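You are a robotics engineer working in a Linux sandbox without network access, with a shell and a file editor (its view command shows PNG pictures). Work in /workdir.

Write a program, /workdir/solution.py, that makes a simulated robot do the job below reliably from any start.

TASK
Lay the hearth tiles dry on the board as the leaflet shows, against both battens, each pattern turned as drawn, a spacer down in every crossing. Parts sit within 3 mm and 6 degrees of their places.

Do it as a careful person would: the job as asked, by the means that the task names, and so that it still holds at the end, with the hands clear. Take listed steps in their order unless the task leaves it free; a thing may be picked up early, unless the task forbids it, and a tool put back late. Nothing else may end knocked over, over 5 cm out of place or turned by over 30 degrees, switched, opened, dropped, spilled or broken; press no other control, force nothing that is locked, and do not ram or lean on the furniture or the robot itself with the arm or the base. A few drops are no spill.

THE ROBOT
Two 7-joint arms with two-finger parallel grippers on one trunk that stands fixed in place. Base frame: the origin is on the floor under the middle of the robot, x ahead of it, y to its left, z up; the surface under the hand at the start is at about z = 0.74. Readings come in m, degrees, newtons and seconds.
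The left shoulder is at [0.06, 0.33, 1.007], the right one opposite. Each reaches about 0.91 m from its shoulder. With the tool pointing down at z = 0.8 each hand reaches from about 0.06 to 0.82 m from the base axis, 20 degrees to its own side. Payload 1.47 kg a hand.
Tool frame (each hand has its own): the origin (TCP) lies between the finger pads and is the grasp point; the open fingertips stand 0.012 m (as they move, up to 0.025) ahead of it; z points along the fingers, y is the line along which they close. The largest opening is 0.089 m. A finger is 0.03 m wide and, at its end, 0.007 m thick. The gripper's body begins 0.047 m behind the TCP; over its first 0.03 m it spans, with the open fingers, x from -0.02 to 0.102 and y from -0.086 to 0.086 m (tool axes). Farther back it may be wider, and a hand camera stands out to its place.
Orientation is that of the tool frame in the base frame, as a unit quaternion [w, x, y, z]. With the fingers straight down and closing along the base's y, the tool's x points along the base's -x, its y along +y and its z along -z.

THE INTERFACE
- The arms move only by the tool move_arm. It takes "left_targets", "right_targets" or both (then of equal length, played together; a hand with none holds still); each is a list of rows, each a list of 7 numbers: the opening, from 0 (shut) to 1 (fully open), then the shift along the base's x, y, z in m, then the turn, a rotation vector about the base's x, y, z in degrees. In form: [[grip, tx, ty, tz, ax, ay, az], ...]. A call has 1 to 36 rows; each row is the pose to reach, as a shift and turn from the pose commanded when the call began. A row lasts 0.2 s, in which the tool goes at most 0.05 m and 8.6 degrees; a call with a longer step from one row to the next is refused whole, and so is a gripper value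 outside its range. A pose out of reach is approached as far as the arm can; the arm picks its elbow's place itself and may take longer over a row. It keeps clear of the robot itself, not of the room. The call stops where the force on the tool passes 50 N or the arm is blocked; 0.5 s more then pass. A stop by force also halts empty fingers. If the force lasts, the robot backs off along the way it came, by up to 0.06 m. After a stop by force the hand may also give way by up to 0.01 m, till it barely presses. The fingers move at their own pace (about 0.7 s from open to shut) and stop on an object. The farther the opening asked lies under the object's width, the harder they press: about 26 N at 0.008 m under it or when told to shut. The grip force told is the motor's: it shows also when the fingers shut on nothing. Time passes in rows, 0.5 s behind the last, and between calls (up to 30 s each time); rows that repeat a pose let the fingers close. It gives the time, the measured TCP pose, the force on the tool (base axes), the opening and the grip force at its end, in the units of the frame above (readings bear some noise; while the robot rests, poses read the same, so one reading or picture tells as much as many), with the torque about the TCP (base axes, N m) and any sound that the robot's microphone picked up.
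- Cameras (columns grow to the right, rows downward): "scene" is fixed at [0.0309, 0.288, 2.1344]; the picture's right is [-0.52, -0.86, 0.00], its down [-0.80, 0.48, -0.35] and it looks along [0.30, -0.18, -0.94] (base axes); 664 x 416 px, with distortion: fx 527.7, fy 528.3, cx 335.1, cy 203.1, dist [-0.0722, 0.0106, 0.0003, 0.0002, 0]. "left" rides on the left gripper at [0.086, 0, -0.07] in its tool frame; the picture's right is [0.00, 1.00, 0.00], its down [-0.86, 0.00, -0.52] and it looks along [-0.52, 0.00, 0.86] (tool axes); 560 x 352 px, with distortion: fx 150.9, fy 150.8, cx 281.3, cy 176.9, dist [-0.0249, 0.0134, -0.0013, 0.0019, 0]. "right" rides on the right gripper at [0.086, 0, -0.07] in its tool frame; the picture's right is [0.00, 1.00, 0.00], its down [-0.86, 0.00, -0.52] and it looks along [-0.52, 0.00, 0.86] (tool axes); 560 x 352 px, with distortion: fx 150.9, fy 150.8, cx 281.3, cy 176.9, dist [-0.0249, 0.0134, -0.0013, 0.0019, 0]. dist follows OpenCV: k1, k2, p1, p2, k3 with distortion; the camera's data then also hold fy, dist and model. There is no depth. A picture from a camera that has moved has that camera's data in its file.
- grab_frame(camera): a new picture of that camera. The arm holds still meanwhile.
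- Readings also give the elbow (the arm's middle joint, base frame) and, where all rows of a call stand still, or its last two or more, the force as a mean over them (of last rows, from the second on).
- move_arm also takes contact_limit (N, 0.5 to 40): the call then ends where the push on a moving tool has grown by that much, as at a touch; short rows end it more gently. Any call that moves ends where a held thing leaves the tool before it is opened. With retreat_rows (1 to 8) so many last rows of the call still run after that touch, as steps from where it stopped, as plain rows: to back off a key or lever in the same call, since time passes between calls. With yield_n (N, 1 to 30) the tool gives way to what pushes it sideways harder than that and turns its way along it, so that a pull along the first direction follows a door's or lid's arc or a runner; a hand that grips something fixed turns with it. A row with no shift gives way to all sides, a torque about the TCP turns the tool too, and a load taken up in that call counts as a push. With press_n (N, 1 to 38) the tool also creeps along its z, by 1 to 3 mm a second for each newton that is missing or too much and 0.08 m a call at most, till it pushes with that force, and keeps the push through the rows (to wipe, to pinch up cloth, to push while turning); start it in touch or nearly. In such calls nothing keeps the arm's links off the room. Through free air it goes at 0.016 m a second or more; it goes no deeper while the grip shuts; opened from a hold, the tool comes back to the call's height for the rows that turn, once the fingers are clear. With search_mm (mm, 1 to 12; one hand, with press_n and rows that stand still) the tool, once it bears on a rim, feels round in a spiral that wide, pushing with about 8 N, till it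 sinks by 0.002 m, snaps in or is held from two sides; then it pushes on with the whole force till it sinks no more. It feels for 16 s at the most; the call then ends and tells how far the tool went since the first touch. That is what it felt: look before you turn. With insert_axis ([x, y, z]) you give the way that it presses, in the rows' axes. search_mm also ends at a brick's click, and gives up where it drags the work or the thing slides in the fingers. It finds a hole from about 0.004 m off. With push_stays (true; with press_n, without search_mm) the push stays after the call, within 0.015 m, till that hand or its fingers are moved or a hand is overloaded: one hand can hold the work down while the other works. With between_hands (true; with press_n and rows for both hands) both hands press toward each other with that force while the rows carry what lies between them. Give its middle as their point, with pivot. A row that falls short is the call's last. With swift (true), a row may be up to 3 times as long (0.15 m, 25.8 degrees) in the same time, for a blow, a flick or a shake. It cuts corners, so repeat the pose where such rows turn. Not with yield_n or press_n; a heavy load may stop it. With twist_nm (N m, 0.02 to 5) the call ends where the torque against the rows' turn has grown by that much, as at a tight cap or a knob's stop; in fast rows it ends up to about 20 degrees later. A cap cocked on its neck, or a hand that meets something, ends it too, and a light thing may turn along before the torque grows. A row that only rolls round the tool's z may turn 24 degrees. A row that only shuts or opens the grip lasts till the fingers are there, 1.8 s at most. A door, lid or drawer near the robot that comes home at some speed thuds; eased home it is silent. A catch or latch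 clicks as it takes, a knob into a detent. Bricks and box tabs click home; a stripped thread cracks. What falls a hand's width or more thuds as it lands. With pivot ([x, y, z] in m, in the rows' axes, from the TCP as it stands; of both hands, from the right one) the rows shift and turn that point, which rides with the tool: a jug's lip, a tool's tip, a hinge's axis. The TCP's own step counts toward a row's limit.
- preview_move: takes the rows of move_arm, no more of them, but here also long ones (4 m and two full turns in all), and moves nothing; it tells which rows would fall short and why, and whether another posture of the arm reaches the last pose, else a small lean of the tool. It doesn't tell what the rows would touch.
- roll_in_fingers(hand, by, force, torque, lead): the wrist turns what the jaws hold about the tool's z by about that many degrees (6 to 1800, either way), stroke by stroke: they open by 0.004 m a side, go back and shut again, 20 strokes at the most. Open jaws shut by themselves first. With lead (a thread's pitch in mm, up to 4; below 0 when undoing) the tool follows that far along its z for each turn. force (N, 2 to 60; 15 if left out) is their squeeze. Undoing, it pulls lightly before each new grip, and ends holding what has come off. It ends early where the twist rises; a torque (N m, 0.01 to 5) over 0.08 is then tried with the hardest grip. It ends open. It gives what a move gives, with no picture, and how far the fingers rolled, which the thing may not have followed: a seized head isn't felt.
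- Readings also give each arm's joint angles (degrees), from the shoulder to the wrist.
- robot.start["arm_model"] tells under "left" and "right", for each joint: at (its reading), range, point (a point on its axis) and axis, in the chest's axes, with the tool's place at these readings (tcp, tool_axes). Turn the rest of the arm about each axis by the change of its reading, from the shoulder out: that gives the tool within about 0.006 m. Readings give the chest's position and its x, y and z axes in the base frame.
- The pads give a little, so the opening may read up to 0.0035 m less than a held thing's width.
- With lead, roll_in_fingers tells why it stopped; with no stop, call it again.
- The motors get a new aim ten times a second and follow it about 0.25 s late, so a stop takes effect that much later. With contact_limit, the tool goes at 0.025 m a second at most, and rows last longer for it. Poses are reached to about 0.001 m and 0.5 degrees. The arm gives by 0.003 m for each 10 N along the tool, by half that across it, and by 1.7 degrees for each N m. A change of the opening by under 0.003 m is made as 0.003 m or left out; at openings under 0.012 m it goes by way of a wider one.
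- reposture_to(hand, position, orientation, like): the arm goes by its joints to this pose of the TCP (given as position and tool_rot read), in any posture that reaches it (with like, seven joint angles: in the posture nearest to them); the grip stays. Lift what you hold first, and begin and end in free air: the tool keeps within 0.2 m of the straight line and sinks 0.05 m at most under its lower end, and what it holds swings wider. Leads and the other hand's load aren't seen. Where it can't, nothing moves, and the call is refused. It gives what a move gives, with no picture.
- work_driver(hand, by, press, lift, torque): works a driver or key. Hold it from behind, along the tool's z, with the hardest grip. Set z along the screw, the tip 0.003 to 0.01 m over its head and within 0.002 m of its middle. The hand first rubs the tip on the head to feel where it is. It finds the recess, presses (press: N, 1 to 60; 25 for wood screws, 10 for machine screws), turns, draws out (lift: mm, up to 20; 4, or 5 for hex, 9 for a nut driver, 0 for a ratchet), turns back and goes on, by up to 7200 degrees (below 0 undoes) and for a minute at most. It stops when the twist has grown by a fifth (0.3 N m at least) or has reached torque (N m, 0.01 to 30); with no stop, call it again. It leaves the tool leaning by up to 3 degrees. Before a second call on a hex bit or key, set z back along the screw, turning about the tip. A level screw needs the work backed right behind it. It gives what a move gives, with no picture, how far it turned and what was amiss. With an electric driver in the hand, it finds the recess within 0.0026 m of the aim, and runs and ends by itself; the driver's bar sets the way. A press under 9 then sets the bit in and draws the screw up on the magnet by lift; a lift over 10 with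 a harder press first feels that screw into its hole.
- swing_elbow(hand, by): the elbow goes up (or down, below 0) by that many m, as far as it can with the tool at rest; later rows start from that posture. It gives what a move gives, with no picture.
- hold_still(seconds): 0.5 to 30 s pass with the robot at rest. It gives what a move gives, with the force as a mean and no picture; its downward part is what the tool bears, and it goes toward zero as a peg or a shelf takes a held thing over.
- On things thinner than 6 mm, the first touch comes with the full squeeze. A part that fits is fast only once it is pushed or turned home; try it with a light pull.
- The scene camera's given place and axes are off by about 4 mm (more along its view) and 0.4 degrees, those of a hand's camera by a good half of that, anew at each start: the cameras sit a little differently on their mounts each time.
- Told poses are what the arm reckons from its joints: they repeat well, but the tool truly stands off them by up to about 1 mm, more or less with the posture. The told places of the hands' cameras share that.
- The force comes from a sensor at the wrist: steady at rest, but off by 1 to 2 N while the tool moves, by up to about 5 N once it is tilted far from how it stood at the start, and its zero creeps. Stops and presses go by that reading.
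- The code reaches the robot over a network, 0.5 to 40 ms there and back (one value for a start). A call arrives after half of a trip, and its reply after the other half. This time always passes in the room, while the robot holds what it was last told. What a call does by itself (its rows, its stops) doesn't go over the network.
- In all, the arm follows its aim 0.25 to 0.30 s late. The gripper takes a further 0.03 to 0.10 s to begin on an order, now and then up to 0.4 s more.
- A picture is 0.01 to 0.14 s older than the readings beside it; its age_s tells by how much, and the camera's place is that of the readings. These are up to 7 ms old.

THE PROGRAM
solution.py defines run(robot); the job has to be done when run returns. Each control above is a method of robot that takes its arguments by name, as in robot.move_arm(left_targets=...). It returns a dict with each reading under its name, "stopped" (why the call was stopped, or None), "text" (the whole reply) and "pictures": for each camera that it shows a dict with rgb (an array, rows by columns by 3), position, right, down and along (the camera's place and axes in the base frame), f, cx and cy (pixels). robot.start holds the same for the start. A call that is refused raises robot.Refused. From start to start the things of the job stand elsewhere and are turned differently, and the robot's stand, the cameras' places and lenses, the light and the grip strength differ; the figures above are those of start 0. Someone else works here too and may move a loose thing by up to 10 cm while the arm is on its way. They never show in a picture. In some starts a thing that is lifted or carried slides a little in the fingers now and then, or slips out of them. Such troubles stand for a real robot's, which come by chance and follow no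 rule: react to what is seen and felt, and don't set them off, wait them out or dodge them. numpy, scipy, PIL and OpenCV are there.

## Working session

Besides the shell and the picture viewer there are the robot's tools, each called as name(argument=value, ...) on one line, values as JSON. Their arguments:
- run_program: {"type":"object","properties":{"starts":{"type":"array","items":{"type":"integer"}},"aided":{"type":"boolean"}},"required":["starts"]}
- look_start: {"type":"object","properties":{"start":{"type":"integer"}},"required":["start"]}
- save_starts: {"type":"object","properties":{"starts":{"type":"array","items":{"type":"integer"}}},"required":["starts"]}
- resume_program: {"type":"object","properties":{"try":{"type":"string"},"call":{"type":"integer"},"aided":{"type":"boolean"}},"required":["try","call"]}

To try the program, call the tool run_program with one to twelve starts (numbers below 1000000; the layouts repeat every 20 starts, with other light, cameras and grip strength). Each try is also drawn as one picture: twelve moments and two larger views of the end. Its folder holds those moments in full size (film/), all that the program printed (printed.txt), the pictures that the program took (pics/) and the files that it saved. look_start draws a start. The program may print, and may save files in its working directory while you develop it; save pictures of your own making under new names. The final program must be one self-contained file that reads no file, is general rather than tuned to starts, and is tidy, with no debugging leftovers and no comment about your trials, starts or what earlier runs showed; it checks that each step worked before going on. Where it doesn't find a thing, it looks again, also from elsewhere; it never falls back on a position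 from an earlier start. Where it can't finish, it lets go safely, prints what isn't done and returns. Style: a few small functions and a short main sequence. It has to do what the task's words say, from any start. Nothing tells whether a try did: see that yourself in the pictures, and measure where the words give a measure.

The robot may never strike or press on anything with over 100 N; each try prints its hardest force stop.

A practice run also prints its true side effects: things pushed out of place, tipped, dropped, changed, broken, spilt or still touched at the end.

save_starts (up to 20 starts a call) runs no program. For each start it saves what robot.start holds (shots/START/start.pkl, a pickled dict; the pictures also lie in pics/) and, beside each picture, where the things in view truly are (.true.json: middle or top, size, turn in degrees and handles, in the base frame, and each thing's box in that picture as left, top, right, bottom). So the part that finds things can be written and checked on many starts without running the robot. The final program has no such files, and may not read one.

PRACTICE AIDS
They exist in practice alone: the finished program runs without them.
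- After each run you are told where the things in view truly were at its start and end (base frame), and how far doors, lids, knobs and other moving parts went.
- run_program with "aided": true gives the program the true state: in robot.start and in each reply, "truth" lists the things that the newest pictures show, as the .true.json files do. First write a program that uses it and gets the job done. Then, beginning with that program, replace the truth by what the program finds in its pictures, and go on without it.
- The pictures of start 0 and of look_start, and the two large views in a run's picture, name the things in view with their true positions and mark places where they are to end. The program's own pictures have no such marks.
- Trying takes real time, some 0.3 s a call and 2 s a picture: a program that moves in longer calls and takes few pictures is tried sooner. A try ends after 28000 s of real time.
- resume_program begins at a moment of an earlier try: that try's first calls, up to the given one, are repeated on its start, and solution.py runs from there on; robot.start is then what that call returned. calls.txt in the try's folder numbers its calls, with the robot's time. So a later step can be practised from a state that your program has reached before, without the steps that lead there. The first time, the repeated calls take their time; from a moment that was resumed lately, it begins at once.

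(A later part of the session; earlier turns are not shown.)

```bash
cd /workdir; cat src/a_head.py src/c_hand.py
```

```text
"""Lay the hearth tiles, spacers and border strips on the layout board.

Lengths are in mm and angles in degrees. A pose is (x, y, yaw). The board's frame has its
origin in the inner corner of the battens, x along the long batten and y toward it.
"""
from collections import Counter, namedtuple
from contextlib import suppress

import cv2
import numpy as np
from scipy import ndimage, optimize
from scipy.spatial import ConvexHull
from scipy.spatial.transform import Rotation

TABLE, SLAB, BATTEN = 740.0, 752.0, 760.0
BOARD_MIDDLE, BOARD_HALF = np.array([108.0, -92.0]), np.array([130.0, 116.0])
# The table, the slab and the two battens, each as its pose, half sizes and top.
GROUND_BLOCKS = [((0, 0, 0), (2000, 2000), TABLE), ((108, -92, 0), BOARD_HALF, SLAB),
                 ((108, 12, 0), (130, 12), BATTEN), ((-11, -92, 0), (11, 116), BATTEN)]
JOINT = 3.3

# shade is the weight of brightness in matching a kind; worst and stray are the misfits that still
# count as one, flat on the table and anywhere else.
Kind = namedtuple('Kind', 'half height symmetry shade worst stray')
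KINDS = {
    'corner': Kind((26, 26), 11, 360, 0.2, 0.2, 0.8),
    'red': Kind((26, 26), 11, 90, 0.2, 0.15, 0.95),
    'star': Kind((26, 26), 11, 90, 0.5, 0.4, 0.8),
    'blue': Kind((26, 26), 11, 360, 0.2, 0.15, 0.8),
    'strip': Kind((53.5, 9), 14, 180, 0.1, 0.2, 1.1),
    'spacer': Kind((11, 11), 26, 90, 0.5, 0.25, 0.4),
}
KNOB = (6, 6)
SEAT = SLAB + 2.4  # the foot of a spacer whose disc rests on the tiles

# base is the height of the middle of a part's underside, tilt a rotation vector about x and y.
Part = namedtuple('Part', 'kind pose base tilt', defaults=[TABLE, (0.0, 0.0)])

# Log colour ratios (red/green, green/blue) and log brightness, less those of the table's wood.
RED, BLACK, BLUE = (0.52, 0.0, -0.3), (-0.14, -0.28, -0.85), (-0.49, -0.62, -0.2)
BEIGE, GREEN, DARK_GREEN = (-0.055, 0.0, 0.4), (-0.83, 0.45, -0.1), (-0.83, 0.45, -0.75)
WOOD, PINE = (0.0, 0.0, 0.0), (0.065, 0.105)
GREY, SHADOW = (-0.15, -0.2, -0.6), (-0.1, -0.15, -1.2)  # the slab in a part's shade, and a joint
WOOD_OVER_WHITE = (0.145, 0.245, -0.5)  # the table's wood against the gripper's white body


class Trouble(Exception):
    """A step did not work as planned."""


# ---------------------------------------------------------------- geometry

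def heading(angle):
    return np.array([np.cos(np.radians(angle)), np.sin(np.radians(angle))])


def wrap(angle, period=360):
    return (angle + period / 2) % period - period / 2


def turned(points, angle):
    c, s = heading(angle)
    return np.asarray(points, float) @ np.array([[c, s], [-s, c]])


def to_world(pose, points):
    return turned(points, pose[2]) + pose[:2]


def to_local(pose, points):
    return turned(np.asarray(points, float) - pose[:2], -pose[2])


def compose(frame, pose):
    return np.r_[to_world(frame, pose[:2]), frame[2] + pose[2]]


def relative(frame, pose):
    return np.r_[to_local(frame, pose[:2]), wrap(pose[2] - frame[2])]


def at_height(points, z):
    return np.concatenate([points, np.broadcast_to(z, points.shape[:-1])[..., None]], -1)


def mesh(xs, ys):
    return np.stack(np.meshgrid(xs, ys, indexing='ij'), -1).astype(float)


def tilting(tilt):
    return cv2.Rodrigues(np.radians([*tilt, 0.0]))[0]


def on_part(part, points, z):
    """Points of a part's own frame, that high over its underside, in the base frame."""
    return at_height(turned(points, part.pose[2]), z) @ tilting(part.tilt).T + (*part.pose[:2], part.base)


def outside(half, points):
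    """How far points lie outside a centred rectangle; below 0 within."""
    over = abs(points) - half
    return np.linalg.norm(np.maximum(over, 0), axis=-1) + np.minimum(over.max(-1), 0)



def resting(kind, pose, blocks):
    """The part at that pose as it comes to rest on blocks, each given as its pose, half sizes and top."""
    grid = mesh(*(np.linspace(-half, half, int(half)) for half in KINDS[kind].half)).reshape(-1, 2)
    points = to_world(pose, grid)
    ground = np.max([(abs(to_local(at, points)) < np.subtract(half, 1)).all(1) * top for at, half, top in blocks], 0)
    facets = ConvexHull(np.r_[at_height(points - pose[:2], ground), np.zeros((1, 3))]).equations
    x, y, z, offset = min(facets[facets[:, 2] > 0.05], key=lambda facet: -facet[3] / facet[2])
    slope = np.degrees(np.arctan2(np.hypot(x, y), z)).round(1)
    return Part(kind, pose, -offset / z, slope * heading(np.degrees(np.arctan2(x, -y))))


# ---------------------------------------------------------------- hands
# A stance is the TCP's (x, y, z, yaw, lean, roll). At yaw 0 the camera is on the robot's side of
# the fingers, which close along y; a lean swings the fingertips away from the camera.

CAMERA = np.array([86.0, 0.0, -70.0])
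HULL = np.array([(x, y, z) for xs, half, z in (((-15, 15), 45, 25), ((-20, 102), 86, -47), ((-45, 120), 86, -130))
                 for x in np.linspace(*xs, 3) for y in (-half, 0, half)])
PAD, KNUCKLE = 6.45, 13.0  # a finger's thickness at its tip, and from 8 mm above that
CRUISE = 820.0


def tool_axes(stance):
    (c, s), (u, v), (p, q) = map(heading, stance[3:])
    return np.array([[-c * u, -s, c * v], [-s * u, c, s * v], [-v, 0, -u]]) @ [[1, 0, 0], [0, p, -q], [0, q, p]]


def stance_of(position, axes):
    angles = np.arctan2(-axes[1, 0], -axes[0, 0]), np.arcsin(-axes[2, 0]), np.arctan2(-axes[2, 1], -axes[2, 2])
    return np.r_[position, np.degrees(angles)]


def tip_length(opening):
    return np.interp(opening, (0, 12, 52, 62, 89), (25, 25.5, 23.3, 21.2, 13))


def tips_at(xy, z, yaw, lean, opening):
    """The stance that has the fingertips at xy and their lowest corner at height z."""
    ahead, down = heading(lean)[::-1] * tip_length(opening)
    corner = 12 * abs(np.sin(np.radians(lean)))
    return np.r_[xy - ahead * heading(yaw), z + down + corner, yaw, lean, 0]


def raised(stance, by):
    return stance + (0, 0, by, 0, 0, 0)


def finger_prints(stance, opening):
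    """Points on the fingertips, and on the knuckles above them."""
    tip, gap = tip_length(opening), opening / 2
    return np.array([(x, y * side, z) for x in np.linspace(-15, 15, 5) for side in (-1, 1) for y, z in (
        (gap, tip), (gap + PAD, tip), (gap + KNUCKLE, tip - 8))]) @ tool_axes(stance).T + stance[:3]


class Hand:
    def __init__(self, robot, name):
        self.robot, self.name, self.side = robot, name, 1 if name == 'left' else -1
        self.shoulder = np.array([60.0, 330.0 * self.side, 1007.0])
        self.home = np.array([330.0, 420.0 * self.side, 990.0, 60.0 * self.side, 0.0, 0.0])
        self.mount, self.rise, self.asked = np.zeros(6), 0.0, 89.0
        self.stopped = self.tangled = False
        self.board = self.evidence = None
        self.read(robot.start, 1)

    def read(self, reply, trust):
        """Take in a reply, and draw the aim that share of the way toward the measured pose."""
        w, x, y, z = reply[self.name + '_tool_rot']
        turn = Rotation.from_quat([x, y, z, w])
        self.position = 1000 * np.array(reply[self.name + '_position']) - (0, 0, self.rise)
        self.opening = 1000 * reply[self.name + '_opening']
        self.joints = reply[self.name + '_joint angles']
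        if trust == 1:
            self.aim, self.turn = self.position, turn
        self.aim = self.aim + trust * (self.position - self.aim)
        self.turn = Rotation.from_rotvec(trust * (turn * self.turn.inv()).as_rotvec()) * self.turn

    @property
    def stance(self):
        return stance_of(self.aim, self.turn.as_matrix())

    @property
    def holds(self):
        return self.opening > self.asked + 4

    @property
    def wound_up(self):
        """Whether the arm has got into an odd posture, or the shoulder's joints have wandered toward their limits."""
        return self.tangled or max(abs(self.joints[0]), abs(self.joints[2])) > 125

    def fingertips(self):
        return self.position + tip_length(self.opening) * self.turn.as_matrix()[:, 2]

    def call(self, control, **arguments):
        try:
            return getattr(self.robot, control)(**arguments)
        except self.robot.Refused as refusal:
            raise Trouble(f'the robot refused a call ({refusal})') from refusal

    def bearing(self, point):
        return np.degrees(np.arctan2(point[1] - self.shoulder[1], point[0] - self.shoulder[0]))

    def wrist(self, stance):
        """The wrist's angle; it cannot pass through 0."""
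        return self.side * (stance[3] - self.bearing(stance)) % 360

    def strain(self, stance):
        """A cost that grows toward the limits of the arm."""
        hub = stance[:3] - 247 * tool_axes(stance)[:, 2] - self.shoulder
        far, near = np.linalg.norm(hub), np.linalg.norm(hub[:2])
        return (np.interp(far, (650, 705, 720), (0, 3, 100)) + np.interp(near, (130, 160, 260), (100, 4, 0))
                + np.interp(abs(self.wrist(stance) - 180), (150, 163, 170), (0, 1, 100))
                + np.hypot(*stance[4:]) / 5 + max(0, -self.side * stance[1] - 30) / 40)

    def path(self, stances, step):
        """Stances at most a row apart that lead through these."""
        rows = [self.stance]
        for goal in stances:
            last, goal = rows[-1], np.array(goal, float)
            goal[3] = (last[3] + self.side * (self.wrist(goal) - self.wrist(last))
                       + self.bearing(goal) - self.bearing(last))
            count = max(np.linalg.norm((goal - last)[:3]) / step, abs(goal - last)[3:].sum() / 8.3)
            rows += [*np.linspace(last, goal, int(count) + 2)[1:], goal]
        return rows[1:]

    def run_rows(self, rows, **options):
        """Play one call's stances; False if the hand did not get to the last."""
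        turns = Rotation.from_matrix([tool_axes(row) for row in rows]) * self.turn.inv()
        targets = np.c_[np.full(len(rows), self.asked / 89), (np.array(rows)[:, :3] - self.aim) / 1000,
                        turns.as_rotvec(degrees=True)]
        reply = self.call('move_arm', **{self.name + '_targets': targets.tolist()}, **options)
        self.aim, self.turn = rows[-1][:3], turns[-1] * self.turn
        pressed = np.linalg.norm(reply[self.name + '_contact_force']) > 10
        self.stopped = bool(reply['stopped'] or pressed)
        self.read(reply, 0 if pressed else 0.3)
        arrived = not self.stopped and np.linalg.norm(self.position - rows[-1][:3]) < 3
        if reply['stopped'] or not (arrived or pressed):
            self.read(reply, 1)
        if pressed: log('  PRESSED', reply[self.name + '_contact_force'], reply['stopped'], self.position)
        return arrived

    def feel(self, *stances, step=40, opening=None, **options):
        """Move through these stances, catching up once if the arm lags; False if it was stopped."""
        if opening is not None:
            self.asked = opening
        rows = self.path(stances, step)
        while rows:
            count = 36 if np.ptp([row[3] for row in [self.stance] + rows[:36]]) < 160 else 20
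            batch, rows = rows[:count], rows[count:]
            if not self.run_rows(batch, **options):
                if not self.stopped: log('  SHORT', self.name, self.position - batch[-1][:3], self.joints)
                if self.stopped or not self.run_rows(self.path(batch[-1:], step)[:20], **options):
                    self.tangled |= not self.stopped
                    return False
        return True

    def move(self, *stances, **options):
        if not self.feel(*stances, **options):
            raise Trouble(f'the {self.name} hand did not get through')

    def touch(self, stance, margin):
        """Feel down to a stance and that margin beyond; gives how far above it the hand was stopped."""
        free = self.feel(raised(stance, -margin), step=0.9, contact_limit=3)
        return -np.inf if free else self.position[2] - stance[2]

    def set_fingers(self, opening):
        self.asked = min(opening, 89)
        reply = self.call('move_arm', **{self.name + '_targets': [[self.asked / 89] + [0] * 6] * 3})
        self.read(reply, 0)

    def unfold(self):
        """Take up the posture that leaves the wrist its whole range, if the arm can."""
        x, y, z, w = Rotation.from_matrix(tool_axes(self.home)).as_quat()
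        with suppress(Trouble):
            self.read(self.call('reposture_to', hand=self.name, position=(self.home[:3] / 1000).tolist(),
                                orientation=[w, x, y, z], like=[30, -20, -20, 125, -10, 75, -115]), 1)
            self.tangled = False

    def view(self):
        return View(self.call('grab_frame', camera=self.name)['pictures'][self.name], self.mount, self.rise)
```

```bash
cd /workdir; cat src/b_vision.py
```

```text
# ---------------------------------------------------------------- pictures

class View:
    """A hand camera's picture; mount is the camera's shift and turn from its told place."""

    def __init__(self, picture, mount, rise=0.0):
        self.picture, self.rise = picture, rise
        self.rgb = picture['rgb'].astype('f4')
        self.focal = np.array([picture['f'], picture.get('fy', picture['f'])])
        self.centre = np.array([picture['cx'], picture['cy']])
        logs = np.log(cv2.GaussianBlur(self.rgb, (0, 0), 0.6) + 6)
        tones = np.dstack([-np.diff(logs), logs.mean(2)])
        wood = np.median(tones[305:345, 200:360], (0, 1)) + WOOD_OVER_WHITE
        alike = np.linalg.norm((tones - wood)[..., :2], axis=-1) < 0.1
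        self.tones = tones - (np.median(tones[alike], 0) if alike.any() else wood.astype('f4'))
        self.remount(mount)

    def remount(self, mount):
        told = np.array([self.picture[name] for name in ('right', 'down', 'along')], float)
        self.eye = 1000 * np.array(self.picture['position']) - (0, 0, self.rise) + mount[:3] @ told
        self.axes = Rotation.from_rotvec(mount[3:], degrees=True).as_matrix() @ told

    def pixels(self, points):
        """Where points show, and whether they do so clear of the gripper."""
        ray = (points - self.eye) @ self.axes.T
        x, y = np.moveaxis(ray[..., :2] / np.maximum(ray[..., 2:], 1), -1, 0)
        k1, k2, p1, p2, k3 = self.picture['dist']
        r2 = np.minimum(x * x + y * y, 6)
        bulge = 1 + r2 * (k1 + r2 * (k2 + r2 * k3))
        bent = np.stack([x * bulge + 2 * p1 * x * y + p2 * (r2 + 2 * x * x),
                         y * bulge + 2 * p2 * x * y + p1 * (r2 + 2 * y * y)], -1) * self.focal
        uv, size = bent + self.centre, np.array(self.rgb.shape[1::-1])
        clear = bent[..., 1] < 9 + 0.8 * np.maximum(0, abs(bent[..., 0]) - 85)
        return uv.clip(0, size), clear & ((uv > 1) & (uv < size - 2)).all(-1) & (r2 < 6)

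    def sample(self, image, points):
        uv, seen = self.pixels(points)
        return cv2.remap(image, uv.astype('f4'), None, cv2.INTER_LINEAR), seen

    def on_plane(self, uv, z):
        """The points at height z that these pixels show."""
        flat = cv2.undistortPointsIter(((uv - self.centre) / self.focal)[:, None], np.eye(3),
                                       np.array(self.picture['dist'], float), None, None,
                                       (cv2.TERM_CRITERIA_COUNT, 20, 0))[:, 0]
        ray = at_height(flat, 1.0) @ self.axes
        return self.eye[:2] + ray[:, :2] * ((z - self.eye[2]) / ray[:, 2])[:, None]


class Plan:
    """What some views show at height z, as seen from straight above."""

    def __init__(self, views, low, high, z, step=2.0):
        self.step = step
        self.xy = mesh(np.arange(low[0], high[0], step), np.arange(low[1], high[1], step))
        points = at_height(self.xy, z)
        total, weights = 0, 0
        for view in views:
            tones, seen = view.sample(view.tones, points)
            weight = seen * (200 / np.linalg.norm(points - view.eye, axis=-1)) ** 12
            total, weights = total + tones * weight[..., None], weights + weight
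        self.seen = weights > 0
        self.tones = (total / np.maximum(weights, 1e-30)[..., None]).astype('f4')

    def misfit(self, tones, mask, shade):
        """For each place, 1 less its correlation with a drawing; shade weighs the brightness."""
        def correlate(image, kernel):
            return cv2.filter2D(image, -1, kernel.astype('f4'), borderType=cv2.BORDER_CONSTANT)
        scale = np.array([1, 1, shade], 'f4')
        image, tones = self.tones * scale, tones * scale * mask[..., None]
        tones[mask, 2] -= tones[mask, 2].mean()
        power = correlate((image ** 2).sum(2), mask) - correlate(image[..., 2], mask) ** 2 / mask.sum()
        shared = sum(correlate(image[..., i], tones[..., i]) for i in range(3))
        own = (tones ** 2).sum()
        return 1 - shared / np.sqrt(own * np.maximum(power, 0.4 * own))

    def matches(self, draw, radius, yaws, shade, worst):
        """(misfit, pose) of the places where draw(points) fits, best first."""
        span = np.arange(-(radius // self.step), radius // self.step + 1) * self.step
        misfits = np.array([self.misfit(*draw(turned(mesh(span, span), -yaw)), shade) for yaw in yaws])
        best = misfits.min(0)
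        peaks = (best == ndimage.minimum_filter(best, 9)) & (best < worst)
        found = [(best[i, j], np.r_[self.xy[i, j], yaws[misfits[:, i, j].argmin()]])
                 for i, j in np.argwhere(peaks)]
        return sorted(found, key=lambda match: match[0])


def draw_part(kind, points, ground=WOOD):
    """A part's tones over its ground's at points of its own frame, and the mask of it with a rim."""
    x, y = np.moveaxis(points, -1, 0)
    radius, ring = np.hypot(x, y), np.hypot(x - 26, y)
    ray = abs(wrap(np.degrees(np.arctan2(y, x)), 45))
    layers = {
        'corner': [(True, RED), (y > x, BLACK), (abs(y - x) < 2.8, BEIGE)],
        'red': [(True, RED)],
        'star': [(True, BEIGE), (radius < 22 / (1 + ray / 15.6), BLACK)],
        'blue': [(True, BLUE), (ring < 23, BEIGE), (ring < 13.5, RED), (ring < 5.5, BEIGE)],
        'strip': [(True, BLACK)],
        'spacer': [(True, DARK_GREEN), (outside(KNOB, points) <= 0, GREEN)],
    }[kind]
    gap = radius - 10.5 if kind == 'spacer' else outside(KINDS[kind].half, points)
    tones = np.zeros(x.shape + (3,))
    for region, tone in layers:
        tones[region & (gap <= 0)] = np.subtract(tone, ground)
    return tones, gap < (7 if ground == WOOD else 2.5)


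def detail(tones, step, grain=0.6):
    """The lines and edges in tones that are sampled at that step, without the broad shading."""
    tones = tones.astype('f4')
    return cv2.GaussianBlur(tones, (0, 0), grain / step) - cv2.GaussianBlur(tones, (0, 0), (grain + 2.9) / step)


def draw_detail(kind, points, step, grain=0.6, joints=()):
    """The detail of a part and its mask; joints are the headings of its sides that have a dark joint."""
    tones, mask = draw_part(kind, points, GREY)
    for side in joints:
        tones[points @ heading(side) > KINDS[kind].half[side // 90 % 2]] = np.subtract(SHADOW, GREY)
    return detail(tones, step, grain), mask


def detail_matches(plan, kind, yaws, grain=0.6, joints=()):
    """(misfit, pose) of the places where a plan shows the detail of a part, best first."""
    plan.tones = detail(plan.tones, plan.step, grain)
    return plan.matches(lambda points: draw_detail(kind, points, plan.step, grain, joints),
                        np.hypot(*KINDS[kind].half) + 8, yaws, 1, 0.8)


def draw_crossing(points, step):
    """The detail of the dark joints between four tiles, and its mask."""
    across, along = abs(points).min(-1), abs(points).max(-1)
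    joints = ((JOINT / 2 - across) / step + 0.5).clip(0, 1)
    return detail(joints[..., None] * (0, 0, -1), step), (across < 5) & (along < 22)


def foreign(tones):
    """Whether tones are neither the table's wood nor the battens' pine."""
    chroma = tones[..., :2]
    return (np.linalg.norm(chroma, axis=-1) > 0.14) & (np.linalg.norm(chroma - PINE, axis=-1) > 0.14)


def board_marks(tones):
    """Tones reduced to what shows the board, bare or tiled: the battens' pine, and all that is no wood."""
    pine = (tones[..., :2] @ PINE / np.dot(PINE, PINE)).clip(0, 1) * ~foreign(tones)
    return np.dstack([0.4 * pine, 0 * pine, foreign(tones)]).astype('f4')


def draw_board(points):
    """The board's marks at points about its middle, and the mask of it with a rim of table."""
    gap = outside(BOARD_HALF, points)
    x, y = np.moveaxis(points + BOARD_MIDDLE, -1, 0)
    slab = (gap <= 0) & (x > 0) & (y < 0)
    return np.dstack([0.4 * (gap <= 0) * ~slab, 0 * gap, slab]), gap < 14


def face_misfit(views, kind, step, grain):
    """A function that tells how badly the views show the lines and colours of a part's upper face, 0 at best."""
    grid = mesh(*(np.arange(-half - 9, half + 9.1, step) for half in KINDS[kind].half))
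    lines, mask = draw_detail(kind, grid, step, grain)
    lines, inner = lines[mask], outside(KINDS[kind].half, grid) < -2.5
    colours, own = draw_part(kind, grid)[0][inner], (lines ** 2).sum()
    keenness = (4, 4, 0.7) if kind == 'strip' else (1, 1, 0.5)  # only its tint tells a strip from a shadow

    def misfit(part):
        points, likeness, discord = on_part(part, grid, KINDS[kind].height), [], []
        for view in views:
            tones, seen = view.sample(view.tones, points)
            shown = detail(tones, step, grain)[mask] * seen[mask, None]
            likeness.append((shown * lines).sum() / np.sqrt(own * max((shown ** 2).sum(), 0.4 * own)))
            off = np.linalg.norm((cv2.blur(tones, (3, 3))[inner] - colours) * keenness, axis=1)
            discord.append(np.interp(off, (0.25, 0.5), (0, 1)).mean())
        return 1 - np.mean(likeness) + min(discord)  # glare spoils the colours in some views
    return misfit


def best_near(misfit, changed, size, stride):
    """The best fitting changed(by), with by of that size sought from 0 on in steps of stride at first."""
    options = {'initial_simplex': stride * np.eye(size + 1, size, -1), 'xatol': 0.1, 'fatol': 1e-3, 'maxfev': 60 * size}
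    return changed(optimize.minimize(lambda by: misfit(changed(by)), np.zeros(size), method='Nelder-Mead', options=options).x)


def face_lies(views, kind, middle, blocks):
    """(misfit, part) for the parts of a kind that rest on the blocks near middle; the last view is from above."""
    def moved(part, by):
        return resting(kind, part.pose + by * (1, 1, 60 / shape.half[0]), blocks)

    coarse, fine = face_misfit(views, kind, 1.5, 1.5), face_misfit(views, kind, 0.8, 0.6)
    shape, hints, lies = KINDS[kind], [], []
    for base in (TABLE, SLAB, SLAB + 11):
        plan = Plan(views[-1:], middle - 140, middle + 140, base + shape.height, 1.5)
        matches = detail_matches(plan, kind, np.arange(0, shape.symmetry, 3 if kind == 'strip' else 5), 1.5)
        hints += [resting(kind, pose, blocks) for _, pose in matches if np.linalg.norm(pose[:2] - middle) < 90]
    hints.sort(key=coarse)
    while hints and len(lies) < 5:
        part = min((moved(hints[0], np.r_[by, 0]) for by in mesh(*[np.arange(-6, 7, 3)] * 2).reshape(-1, 2)), key=coarse)
        for misfit, stride in ((coarse, 2), (fine, 0.8)):
            part = best_near(misfit, lambda by: moved(part, by), 3, stride)
        lies.append((fine(part), part))
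        hints = [hint for hint in hints[1:] if np.linalg.norm(hint.pose[:2] - part.pose[:2]) > 6]
    return sorted(lies, key=lambda lie: lie[0])


def lying(kind, middle, yaw, tilt):
    """The part that has its middle at that point."""
    foot = middle - tilting(tilt)[:, 2] * KINDS[kind].height / 2
    return Part(kind, np.r_[foot[:2], yaw], foot[2], tilt)


def middle_of(part):
    return on_part(part, np.zeros(2), KINDS[part.kind].height / 2)


def spacer_pieces():
    """The corners of a spacer's knob, disc and two blades."""
    square, ring = mesh((-1, 1), (-1, 1)).reshape(-1, 2), 11 * heading(np.arange(0, 360, 22.5)).T
    return [np.r_[at_height(outline, low), at_height(outline, high)] for outline, low, high in (
        (square * KNOB, 11, 26), (ring, 8.6, 11), (square * (11, 1), 0, 8.6), (square * (1, 11), 0, 8.6))]


def silhouette(view, spacers, corner, size):
    """Where these spacers show in a part of a view that is enlarged threefold."""
    canvas = np.zeros(size[::-1], 'u1')
    for part in spacers:
        for piece in SPACER_PIECES:
            uv = view.pixels(on_part(part, piece[:, :2], piece[:, 2]))[0]
            cv2.fillConvexPoly(canvas, cv2.convexHull((16 * (3 * (uv - corner) + 1)).astype('i4')), 1, shift=4)
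    return canvas


def greenness(view, known):
    """How green a view's pixels are, from 0 to 1; 0.5 where a known spacer hides what lies behind."""
    green = ((view.tones[..., 1] - view.tones[..., 0] - 0.3) / 0.5).clip(0, 1)
    hidden = cv2.dilate(silhouette(view, known, 0, 3 * np.array(green.shape[::-1]))[1::3, 1::3], np.ones((5, 5)))
    return np.where(hidden & (green > 0), 0.5, green).astype('f4'), hidden


def spacer_lies(views, middle, known):
    """(misfit, part) for a spacer near middle that is none of the known ones, however it lies."""
    greens = [greenness(view, known) for view in views]
    flat = mesh(*(np.arange(value - 90, value + 90, 2) for value in middle))
    grid = np.concatenate([at_height(flat, z) for z in np.arange(TABLE + 4, TABLE + 44, 2)])
    shared = sum(np.multiply(*view.sample(green * (1 - 0.5 * hidden), grid)) for view, (green, hidden) in zip(views, greens))
    shared = ndimage.gaussian_filter(shared.reshape(-1, *flat.shape[:2]) ** 2, 2.5)
    centre, windows = grid.reshape(-1, 3)[shared.argmax()], []
    for view, (green, hidden) in zip(views, greens):
        corner = (view.pixels(centre)[0].astype(int) - 25).clip(0, np.array(green.shape[::-1]) - 50)
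        window = np.s_[corner[1]:corner[1] + 50, corner[0]:corner[0] + 50]
        windows.append((view, corner, *(cv2.resize(image[window], None, fx=3, fy=3) for image in (green, 1 - hidden))))

    def misfit(part):
        likeness = 0
        for view, corner, green, free in windows:
            shape = silhouette(view, [part], corner, (150, 150))
            likeness += 2 * (shape * green * free).sum() / ((shape * free).sum() + (green * free).sum() + 300)
        return 1 - likeness / len(windows)

    def improved(part, stride):
        return best_near(misfit, lambda by: lying('spacer', middle_of(part) + by[:3], part.pose[2] + 7 * by[5],
                                                  part.tilt + 7 * by[3:5]), 6, stride)

    lies = [lying('spacer', centre, yaw, (0.0, 0.0)) for yaw in (0, 30, 60)] + [lying('spacer', centre, 0, (179.0, 0.0))]
    lies += [lying('spacer', centre, way, 108 * heading(way)) for way in range(0, 360, 30)]
    lies = [improved(improved(part, 3), 1.5) for part in sorted(lies, key=misfit)[:6]]
    return sorted(((misfit(part), part) for part in lies), key=lambda lie: lie[0])


SPACER_PIECES = spacer_pieces()


# ---------------------------------------------------------------- edges

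Trace = namedtuple('Trace', 'outline uv weights seen')


def edge(start, end, z, pitch):
    """Rows (x, y, z, normal x, normal y) along an edge; the normal points to its right."""
    start, end = np.array(start, float), np.array(end, float)
    length = np.linalg.norm(end - start)
    count = max(1, round(length / pitch))
    points = start + np.outer((np.arange(count) + 0.5) / count, end - start)
    return np.c_[at_height(points, z), np.tile(turned((end - start) / length, -90), (count, 1))]


def box_outline(half, pose, base, top, eye):
    """A box's outline as seen from eye: the foot of a side that faces it, else that side's top."""
    rows = []
    for quarter in range(4):
        out, across = half[quarter % 2], half[1 - quarter % 2]
        ends = turned([(out, 1 - across), (out, across - 1)], 90 * quarter)
        facing = to_local(pose, eye[:2]) @ heading(90 * quarter) > out
        rows.append(edge(*ends, base if facing else top, min(across / 1.5, 7)))
    return np.vstack(rows)


def board_outline():
    (left, near), (right, far) = BOARD_MIDDLE - BOARD_HALF, BOARD_MIDDLE + BOARD_HALF
    return np.vstack([edge((3, near), (right - 3, near), SLAB, 8),
                      edge((right, near + 3), (right, -3), SLAB, 8),
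                      edge((right - 3, far), (left + 3, far), BATTEN, 8),
                      edge((left, far - 3), (left, near + 3), BATTEN, 8)])


def edge_profiles(view, outline, pose, span):
    """The strength of the picture's edges across each row of an outline, at the offsets in span."""
    points, normals = to_world(pose, outline[:, :2]), turned(outline[:, 3:], pose[2])
    grid = (points[:, None, None] + normals[:, None, None] * span[:, None, None]
            + turned(normals, 90)[:, None, None] * np.linspace(-2.5, 2.5, 5)[:, None])
    grid = at_height(grid, outline[:, 2, None, None]).reshape(len(outline), -1, 3)
    colours, seen = view.sample(view.rgb, grid)
    colours = colours.reshape(len(outline), len(span), -1, 3).mean(2)
    slope = ndimage.gaussian_filter1d(colours, 0.5 / (span[1] - span[0]), axis=1, order=1)
    return np.linalg.norm(slope, axis=-1), seen.all(1)


def lever(outline):
    """How far each row of an outline moves across itself for each unit of (x, y, yaw)."""
    arm = turned(outline[:, :2], 90) * np.pi / 180
    return np.c_[outline[:, 3:], (arm * outline[:, 3:]).sum(1)]


def snap(view, outline, pose, shift, turn):
    """The pose within that shift and turn at which an outline lies on the strongest edges."""
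    arms = lever(outline)
    reach = np.max(shift) + turn * abs(arms[:, 2]).max() + 1
    span = np.arange(-reach, reach, 0.25)
    strength, seen = edge_profiles(view, outline, pose, span)
    strength = np.sqrt(strength)
    shifts = [np.arange(-most, most + 0.1, 0.5) for most in np.broadcast_to(shift, 2)]
    tries = np.stack(np.meshgrid(*shifts, np.linspace(-turn, turn, 21)), -1).reshape(-1, 3)
    score = -1e-3 * np.linalg.norm(tries, axis=1)
    for arm, row in zip(arms[seen], strength[seen]):
        score += np.interp(tries @ arm, span, row)
    return compose(pose, tries[score.argmax()])


def trace(view, outline, pose, reach):
    """The pixel of the edge within reach of each row of an outline; its weight is 0 if none."""
    span = np.arange(-reach, reach + 0.1, 0.15)
    strength, seen = edge_profiles(view, outline, pose, span)
    peak = (strength * np.exp(-(span / reach) ** 2)).argmax(1).clip(2, len(span) - 3)
    window = peak[:, None] + np.arange(-2, 3)
    curve = np.polyfit(span[:5] - span[2], np.take_along_axis(strength, window, 1).T, 2)
    vertex = -curve[1] / np.minimum(2 * curve[0], -1e-6)
    found = seen & (abs(vertex) < 0.6) & (curve[2] > 0.25)
    offset = np.where(found, span[peak] + vertex, 0)[:, None]
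    points = at_height(to_world(pose, outline[:, :2] + outline[:, 3:] * offset), outline[:, 2])
    uv = view.pixels(points)[0]
    aside = view.pixels(points + at_height(turned(outline[:, 3:], pose[2]), 0.0))[0]
    return Trace(outline, uv, found * np.minimum(np.linalg.norm(aside - uv, axis=1), 1.0), seen)


def gaps(view, traced, pose, swell=0.0):
    """How far the traced edges lie off the outline at this pose, weighted."""
    rows = traced.outline
    points = to_local(pose, view.on_plane(traced.uv, rows[:, 2]))
    return (((points - rows[:, :2]) * rows[:, 3:]).sum(1) - swell) * traced.weights


def support(traced, errors):
    """The share of an outline's visible rows that have an edge where they should."""
    return ((traced.weights > 0) & (abs(errors) < 0.5)).sum() / max(traced.seen.sum(), 8)


def fit(view, outline, pose, shift, turn):
    """The pose near this one at which an outline shows, and its support."""
    pose = snap(view, outline, pose, shift, turn)
    traced = trace(view, outline, pose, 2.4)
    best = optimize.least_squares(
        lambda d: np.r_[gaps(view, traced, pose + d[:3], d[3]), d * [0.1, 0.1, 0.1, 1.0]],
        np.zeros(4), loss='soft_l1', f_scale=0.2)
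    return pose + best.x[:3], support(traced, best.fun[:-4])


def slab_shows(view, rows, board):
    """Whether each open side of the slab that is in view has grey within and wood without."""
    points = to_world(board, rows[:, None, :2] + rows[:, None, 3:] * np.array([[-4], [4]]))
    points = at_height(points, SLAB)
    tones, seen = view.sample(view.tones, points)
    steps = (tones[:, 0, :2] - tones[:, 1, :2]) @ GREY[:2] / np.dot(GREY[:2], GREY[:2])
    sharp = seen.all(1) & (np.linalg.norm(np.diff(view.pixels(points)[0], axis=1)[:, 0], axis=1) > 3)
    sides = [steps[sharp & (rows[:, 3:] @ heading(angle) > 0.5)] for angle in (0, 270)]
    return all(np.median(side) > 0.2 for side in sides if len(side) > 5)


def calibrate(views, poses):
    """The camera's mount at which its views agree on a rosette tile that shows at these poses, and how far they do not."""
    def errors(guess):
        for view in views:
            view.remount(guess[:6])
        return [gaps(view, traced, np.r_[guess[6:], pose[2]]) for view, traced, pose in zip(views, traces, poses)]

    poses = [compose(pose, (26, 0, 0)) for pose in poses]
    traces = [trace(view, ROSETTE, fit(view, ROSETTE, pose, 3, 0)[0], 2.4) for view, pose in zip(views, poses)]
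    guess = optimize.least_squares(lambda g: np.concatenate(errors(g) + [g[:3] / 10, g[3:6]]),
                                   np.r_[np.zeros(6), poses[0][:2]], loss='soft_l1', f_scale=0.3).x
    log('  residuals', [round(float(np.sqrt((e ** 2).mean())), 2) for e in errors(guess)])
    return guess[:6], max(np.median(abs(error)) for error in errors(guess))


BOARD_OUTLINE = board_outline()
ROSETTE = np.array([(*radius * heading(way), TABLE + 11, *heading(way))
                    for radius, count in ((13.5, 9), (23, 15)) for way in np.linspace(105, 255, count)])
```

```bash
cd /workdir; cat src/d_job.py
```

```text
# ---------------------------------------------------------------- the work place

LEANS = (0, 6, -6, 12, -12, 20, -20)
FIELD = (180, -560), (900, 620)
# Each as the wrist's turn, the tile's place beside and ahead of the camera, and the camera's height.
GAUGE_VIEWS = [(45, 0, 0, 1000), (45, 70, 0, 890), (90, -70, 45, 890), (135, 0, 0, 890), (180, 70, 45, 890),
               (180, 0, 0, 1000), (225, -70, 0, 890), (270, 0, 55, 890), (315, 0, 0, 890)]


def part_matches(plan, kind, yaws, leeway):
    shape = KINDS[kind]
    return plan.matches(lambda points: draw_part(kind, points),
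                        np.hypot(*shape.half) + 8, yaws, shape.shade, shape.worst + leeway)


def find_parts(plan, kinds, step, leeway=0.0):
    """The parts of these kinds that a plan shows, the surest first."""
    found = [(misfit, Part(kind, pose)) for kind in kinds for misfit, pose in part_matches(
        plan, kind, np.arange(0, KINDS[kind].symmetry, step / 2 if kind == 'strip' else step), leeway)]
    parts = []
    for _, part in sorted(found, key=lambda match: match[0]):
        if all(outside(KINDS[other.kind].half, to_local(other.pose, part.pose[:2])) > 8 for other in parts):
            parts.append(part)
    return parts


def large(mask, width):
    """What is left of a mask where it is at least that many cells wide."""
    return cv2.morphologyEx(mask.astype('u1'), cv2.MORPH_OPEN, np.ones((width, width), 'u1')) > 0


class Site:
    """The two hands, and what is known of the table. Laid parts have their pose in the board's frame."""

    def __init__(self, robot):
        self.hands = [Hand(robot, 'right'), Hand(robot, 'left')]
        self.hand = self.hands[0]
        self.room = self.taken = self.landed = self.lost = None
        self.loose, self.laid, self.spots, self.failed, self.blanks = [], [], [], [], []

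    @property
    def board(self):
        """The board's pose as the hand at work has it; the two arms reckon a little differently."""
        return self.hand.board

    # ---- getting about

    def headroom(self, stance):
        """How far the gripper keeps from the things that stand up or lean back, like the leaflet."""
        if self.room is None:
            return 100.0
        points = stance[:3] + HULL @ tool_axes(stance).T
        points[:, 0] -= 0.45 * (points[:, 2] - TABLE)
        return ndimage.map_coordinates(self.room, ((points[:, :2] - FIELD[0]) / 2).T, order=0, mode='nearest').min()

    def parts(self):
        """All known parts, in the base frame."""
        return self.loose + [part._replace(pose=compose(self.board, part.pose)) for part in self.laid]

    def forget(self, part):
        """Strike the loose part that lies at this one's place off the list."""
        self.loose = [other for other in self.loose if np.linalg.norm(middle_of(other) - middle_of(part)) > 8]

    def letdowns(self, part):
        """How often a part that was seen at this place turned out not to be there."""
        return sum(np.linalg.norm(part.pose[:2] - spot) < 12 for spot in self.blanks)

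    def blocks(self, but=None):
        """The table, the board and all parts but one, each as pose, half sizes and top."""
        blocks = [(compose(self.board, np.array(pose)), half, top) for pose, half, top in GROUND_BLOCKS]
        for part in self.parts():
            if part is not but:
                half = KNOB if part.kind == 'spacer' and part.base == SEAT else KINDS[part.kind].half
                blocks.append((part.pose, half, part.base + KINDS[part.kind].height))
        return blocks

    def clearance(self, points, but=None):
        """How far points keep from the blocks; height counts threefold."""
        return min(np.maximum(outside(half, to_local(pose, points[:, :2])), 3 * (points[:, 2] - top)).min()
                   for pose, half, top in self.blocks(but))

    def cost(self, hand, stance):
        setbacks = sum(name == hand.name and np.linalg.norm(old[:3] - stance[:3]) < 40
                       and abs(wrap(old[3] - stance[3])) < 40 for name, old in self.failed)
        return hand.strain(stance) + np.interp(self.headroom(stance), (0, 8, 35), (30, 5, 0)) + 6 * setbacks

    def travel(self, hand, goal, opening=None, height=CRUISE, step=40):
        """Rise, cross at that height, drawing back from tall things as needed, and come down to goal."""
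        if hand is not self.hand:
            self.draw_back()
            self.hand = hand
        start = hand.stance
        ends = [raised(end, max(0, height - end[2])) for end in (start, goal)]

        def route(back):
            lane = max(start[0], goal[0]) - back
            way = [ends[0], *(np.r_[min(end[0], lane), end[1:]] for end in ends), ends[1], goal]
            return [b for a, b in zip([start] + way, way) if abs(b - a).max() > 0.01] or [goal]

        def worst(back):
            return max(self.cost(hand, row) for row in hand.path(route(back), 40)) + back / 60

        way = route(min(range(0, 200, 40), key=worst))
        if start[2] < height - 1 and opening not in (None, hand.asked):
            hand.move(way.pop(0))
        hand.move(*way or [goal], opening=opening, step=step)

    def draw_back(self):
        """Take the hand at work to its own side, and unfold its arm there if need be."""
        hand = self.hand
        with suppress(Trouble):
            self.travel(hand, hand.home)
        if hand.wound_up and hand.position[2] > 900:
            log('  UNFOLD', hand.name, hand.joints)
            hand.unfold()
        if np.linalg.norm(hand.position - hand.home[:3]) > 60:
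            raise Trouble(f'the {hand.name} hand does not get clear')

    def look(self, hand, point, yaw, height=890, lead=0, opening=None, aside=0):
        """A view from over point, at about that yaw, with the point lead toward the fingers."""
        if hand is self.hand and hand.wound_up and not hand.holds:
            self.draw_back()
        stances = [np.r_[point + turned((CAMERA[0] - lead, aside), yaw + by), height + CAMERA[2], yaw + by, 0, 0]
                   for by in range(-180, 180, 15)]
        self.travel(hand, min(stances, key=lambda s: self.cost(hand, s) + abs(s[3] - yaw) / 45), opening)
        return hand.view()

    # ---- the board

    def board_edges(self, view):
        """The rows of the board's outline that show in a view, of the sides that show fairly well."""
        rows = BOARD_OUTLINE
        share = (SLAB + 11 - rows[:, 2:3]) / (view.eye[2] - rows[:, 2:3])
        over = rows[:, :2] + share * (to_local(self.board, view.eye[:2]) - rows[:, :2])
        shown = view.pixels(at_height(to_world(self.board, rows[:, :2]), rows[:, 2]))[1]
        for part in filter(None, self.laid + [self.landed]):
            shown &= outside(KINDS[part.kind].half, to_local(part.pose, over)) > 7
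        return rows[shown & ((rows[:, 3:] @ rows[shown, 3:].T > 0.5).sum(1) >= 6)]

    def find_board(self, views):
        """Find the board anywhere at first, later within a push of where it was."""
        plan = Plan(views, *FIELD, SLAB, 4)
        plan.tones = board_marks(plan.tones)
        known = self.board is not None
        yaws = self.board[2] + np.arange(-30, 31, 3) if known else np.arange(0, 360, 3)
        fits = []
        for misfit, middle in plan.matches(draw_board, 190, yaws, 1, 0.45):
            if len(fits) < 4 and not (known and np.linalg.norm(to_local(self.board, middle[:2]) - BOARD_MIDDLE) > 150):
                view = min(views, key=lambda view: np.linalg.norm(view.eye[:2] - middle[:2]))
                board, agreed = fit(view, BOARD_OUTLINE, compose(middle, np.r_[-BOARD_MIDDLE, 0]), 6, 2.5)
                fits.append((misfit + (1 - agreed) / 2, board))
        log('  find_board', [round(float(f[0]), 2) for f in fits])
        doubt, board = min(fits, key=lambda found: found[0], default=(1, None))
        if doubt > 0.55:
            raise Trouble('the board is not to be seen')
        for hand in self.hands:
            hand.board, hand.evidence = board, np.eye(3)

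    def look_for_board(self, hand):
        middle = to_world(self.board, BOARD_MIDDLE)
        self.find_board([self.look(hand, middle + (0, y * hand.side), 90 * hand.side, 990) for y in (-80, 60)])

    def board_in(self, view):
        """The board's pose in a close view; None if it is not about where it was."""
        rows = self.board_edges(view)
        if len(rows):
            board, agreed = fit(view, rows, self.board, 2, 0.6)
            if agreed < 0.8 or abs(relative(self.board, board)).max() > 1.5: log('  board', self.hand.name, relative(self.board, board), agreed, len(rows))
            if agreed > 0.65 and slab_shows(view, rows, board):
                return board
        log('  BOARD not seen', len(rows))
        return None

    def look_at_work(self, hand, point, yaw, lead=0, opening=None, height=890):
        """A view from over a point of the board, which also keeps the board's pose up to date."""
        for _ in range(2):
            view = self.look(hand, to_world(self.board, point), yaw, height, lead, opening)
            board = self.board_in(view)
            if board is not None:
                rows = self.board_edges(view)
                distances = np.linalg.norm(at_height(to_world(board, rows[:, :2]), SLAB) - view.eye, axis=1)
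                arms = lever(rows) * (200 / distances[:, None]) ** 2
                hand.evidence = 0.6 * hand.evidence + arms.T @ arms + np.eye(3)
                change = np.linalg.solve(hand.evidence, arms.T @ arms @ relative(hand.board, board))
                hand.board = compose(hand.board, change)
                return view
            self.look_for_board(hand)
        raise Trouble('the board is not to be made out')

    def gauge_height(self, hand):
        """Find by touch how far the hand's told height is off."""
        self.look_for_board(hand)
        middle = to_world(self.board, BOARD_MIDDLE)
        bearing = hand.bearing(middle)
        spot = tips_at(middle - 45 * heading(bearing), SLAB, bearing + 90 * hand.side, 0, 0)
        self.travel(hand, raised(spot, 12), 0)
        rise = hand.touch(spot, 6)
        if abs(rise) > 4:
            raise Trouble('the board is not to be felt')
        hand.rise, hand.aim = hand.rise + rise, hand.aim - (0, 0, rise)

    def gauge_camera(self, hand):
        """Find the camera's mount from views all round a rosette tile."""
        spot = min((part.pose[:2] for part in self.loose if part.kind == 'blue'), default=None,
                   key=lambda spot: np.linalg.norm(spot - hand.shoulder[:2]))
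        if spot is None:
            raise Trouble('no rosette tile is to be seen')
        views, poses = [], []
        for turn, aside, lead, height in GAUGE_VIEWS:
            views.append(self.look(hand, spot, hand.bearing(spot) + turn * hand.side, height, lead, aside=aside))
            found = find_parts(Plan(views[-1:], spot - 60, spot + 60, TABLE + 11, 1.5), ['blue'], 7.5, 0.15)
            if not found:
                raise Trouble('the rosette tile is gone')
            poses.append(found[0].pose)
            record(self, views[-1], 'gauge', 'blue', poses[-1], None)
        mount, doubt = calibrate(views, poses)
        log('gauge', hand.name, hand.rise, mount, doubt)
        if doubt > 1.2:
            raise Trouble('the views of the rosette tile disagree')
        hand.mount = mount

    # ---- the table

    def survey(self):
        """Sweep the table with both hands for the board, the loose parts and what stands tall."""
        xs = [490] if self.board is None else to_world(self.board, BOARD_MIDDLE)[0] + np.array([-140, 30])
        spots = [(x, y) for y, order in ((330, 1), (70, -1)) for x in xs[::order]]
        views = [self.look(hand, np.array([x, y * hand.side]), 90 * hand.side, 1030)
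                 for hand in sorted(self.hands, key=lambda hand: hand is not self.hand) for x, y in spots]
        self.find_board(views)
        plan = Plan(views, *FIELD, TABLE + 11)
        wood = large(plan.seen & (np.linalg.norm(plan.tones[..., :2], axis=-1) < 0.13), 15)
        middle, size, yaw = cv2.minAreaRect(plan.xy[wood].astype('f4'))
        free = outside(np.array(size) / 2, to_local(np.r_[middle, yaw], plan.xy)) < -4
        free &= outside(BOARD_HALF, to_local(self.board, plan.xy) - BOARD_MIDDLE) > 4
        blobs = ndimage.label(large(free & (plan.tones[..., 1] < -0.1), 5))[0]
        tall = np.maximum.accumulate((blobs > 0) & (np.bincount(blobs.ravel())[blobs] * plan.step ** 2 > 6500))
        self.room = ndimage.distance_transform_edt(~tall) * plan.step
        free &= plan.seen & ~tall
        parts = [part for part in find_parts(plan, KINDS, 10, 0.25)
                 if free[tuple(np.round((part.pose[:2] - FIELD[0]) / plan.step).astype(int))]]
        parts.sort(key=self.letdowns)
        missing = Counter(kind for kind, _ in leaflet()) - Counter(part.kind for part in self.laid)
        self.loose = [part for kind in missing for part in [p for p in parts if p.kind == kind][:missing[kind]]]
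        debug_survey(self, plan, tall)


def measure(view, kind, pose, base, shift, turn):
    """The exact pose of a part that stands on base near that pose, and the support for it."""
    top = base + KINDS[kind].height
    half, foot = KNOB if kind == 'spacer' else KINDS[kind].half, top if kind in ('spacer', 'strip') else base
    for reach in ((shift, turn), (1.5, 2)):
        pose, agreed = fit(view, box_outline(half, pose, foot, top, view.eye), pose, *reach)
    return pose, agreed
```

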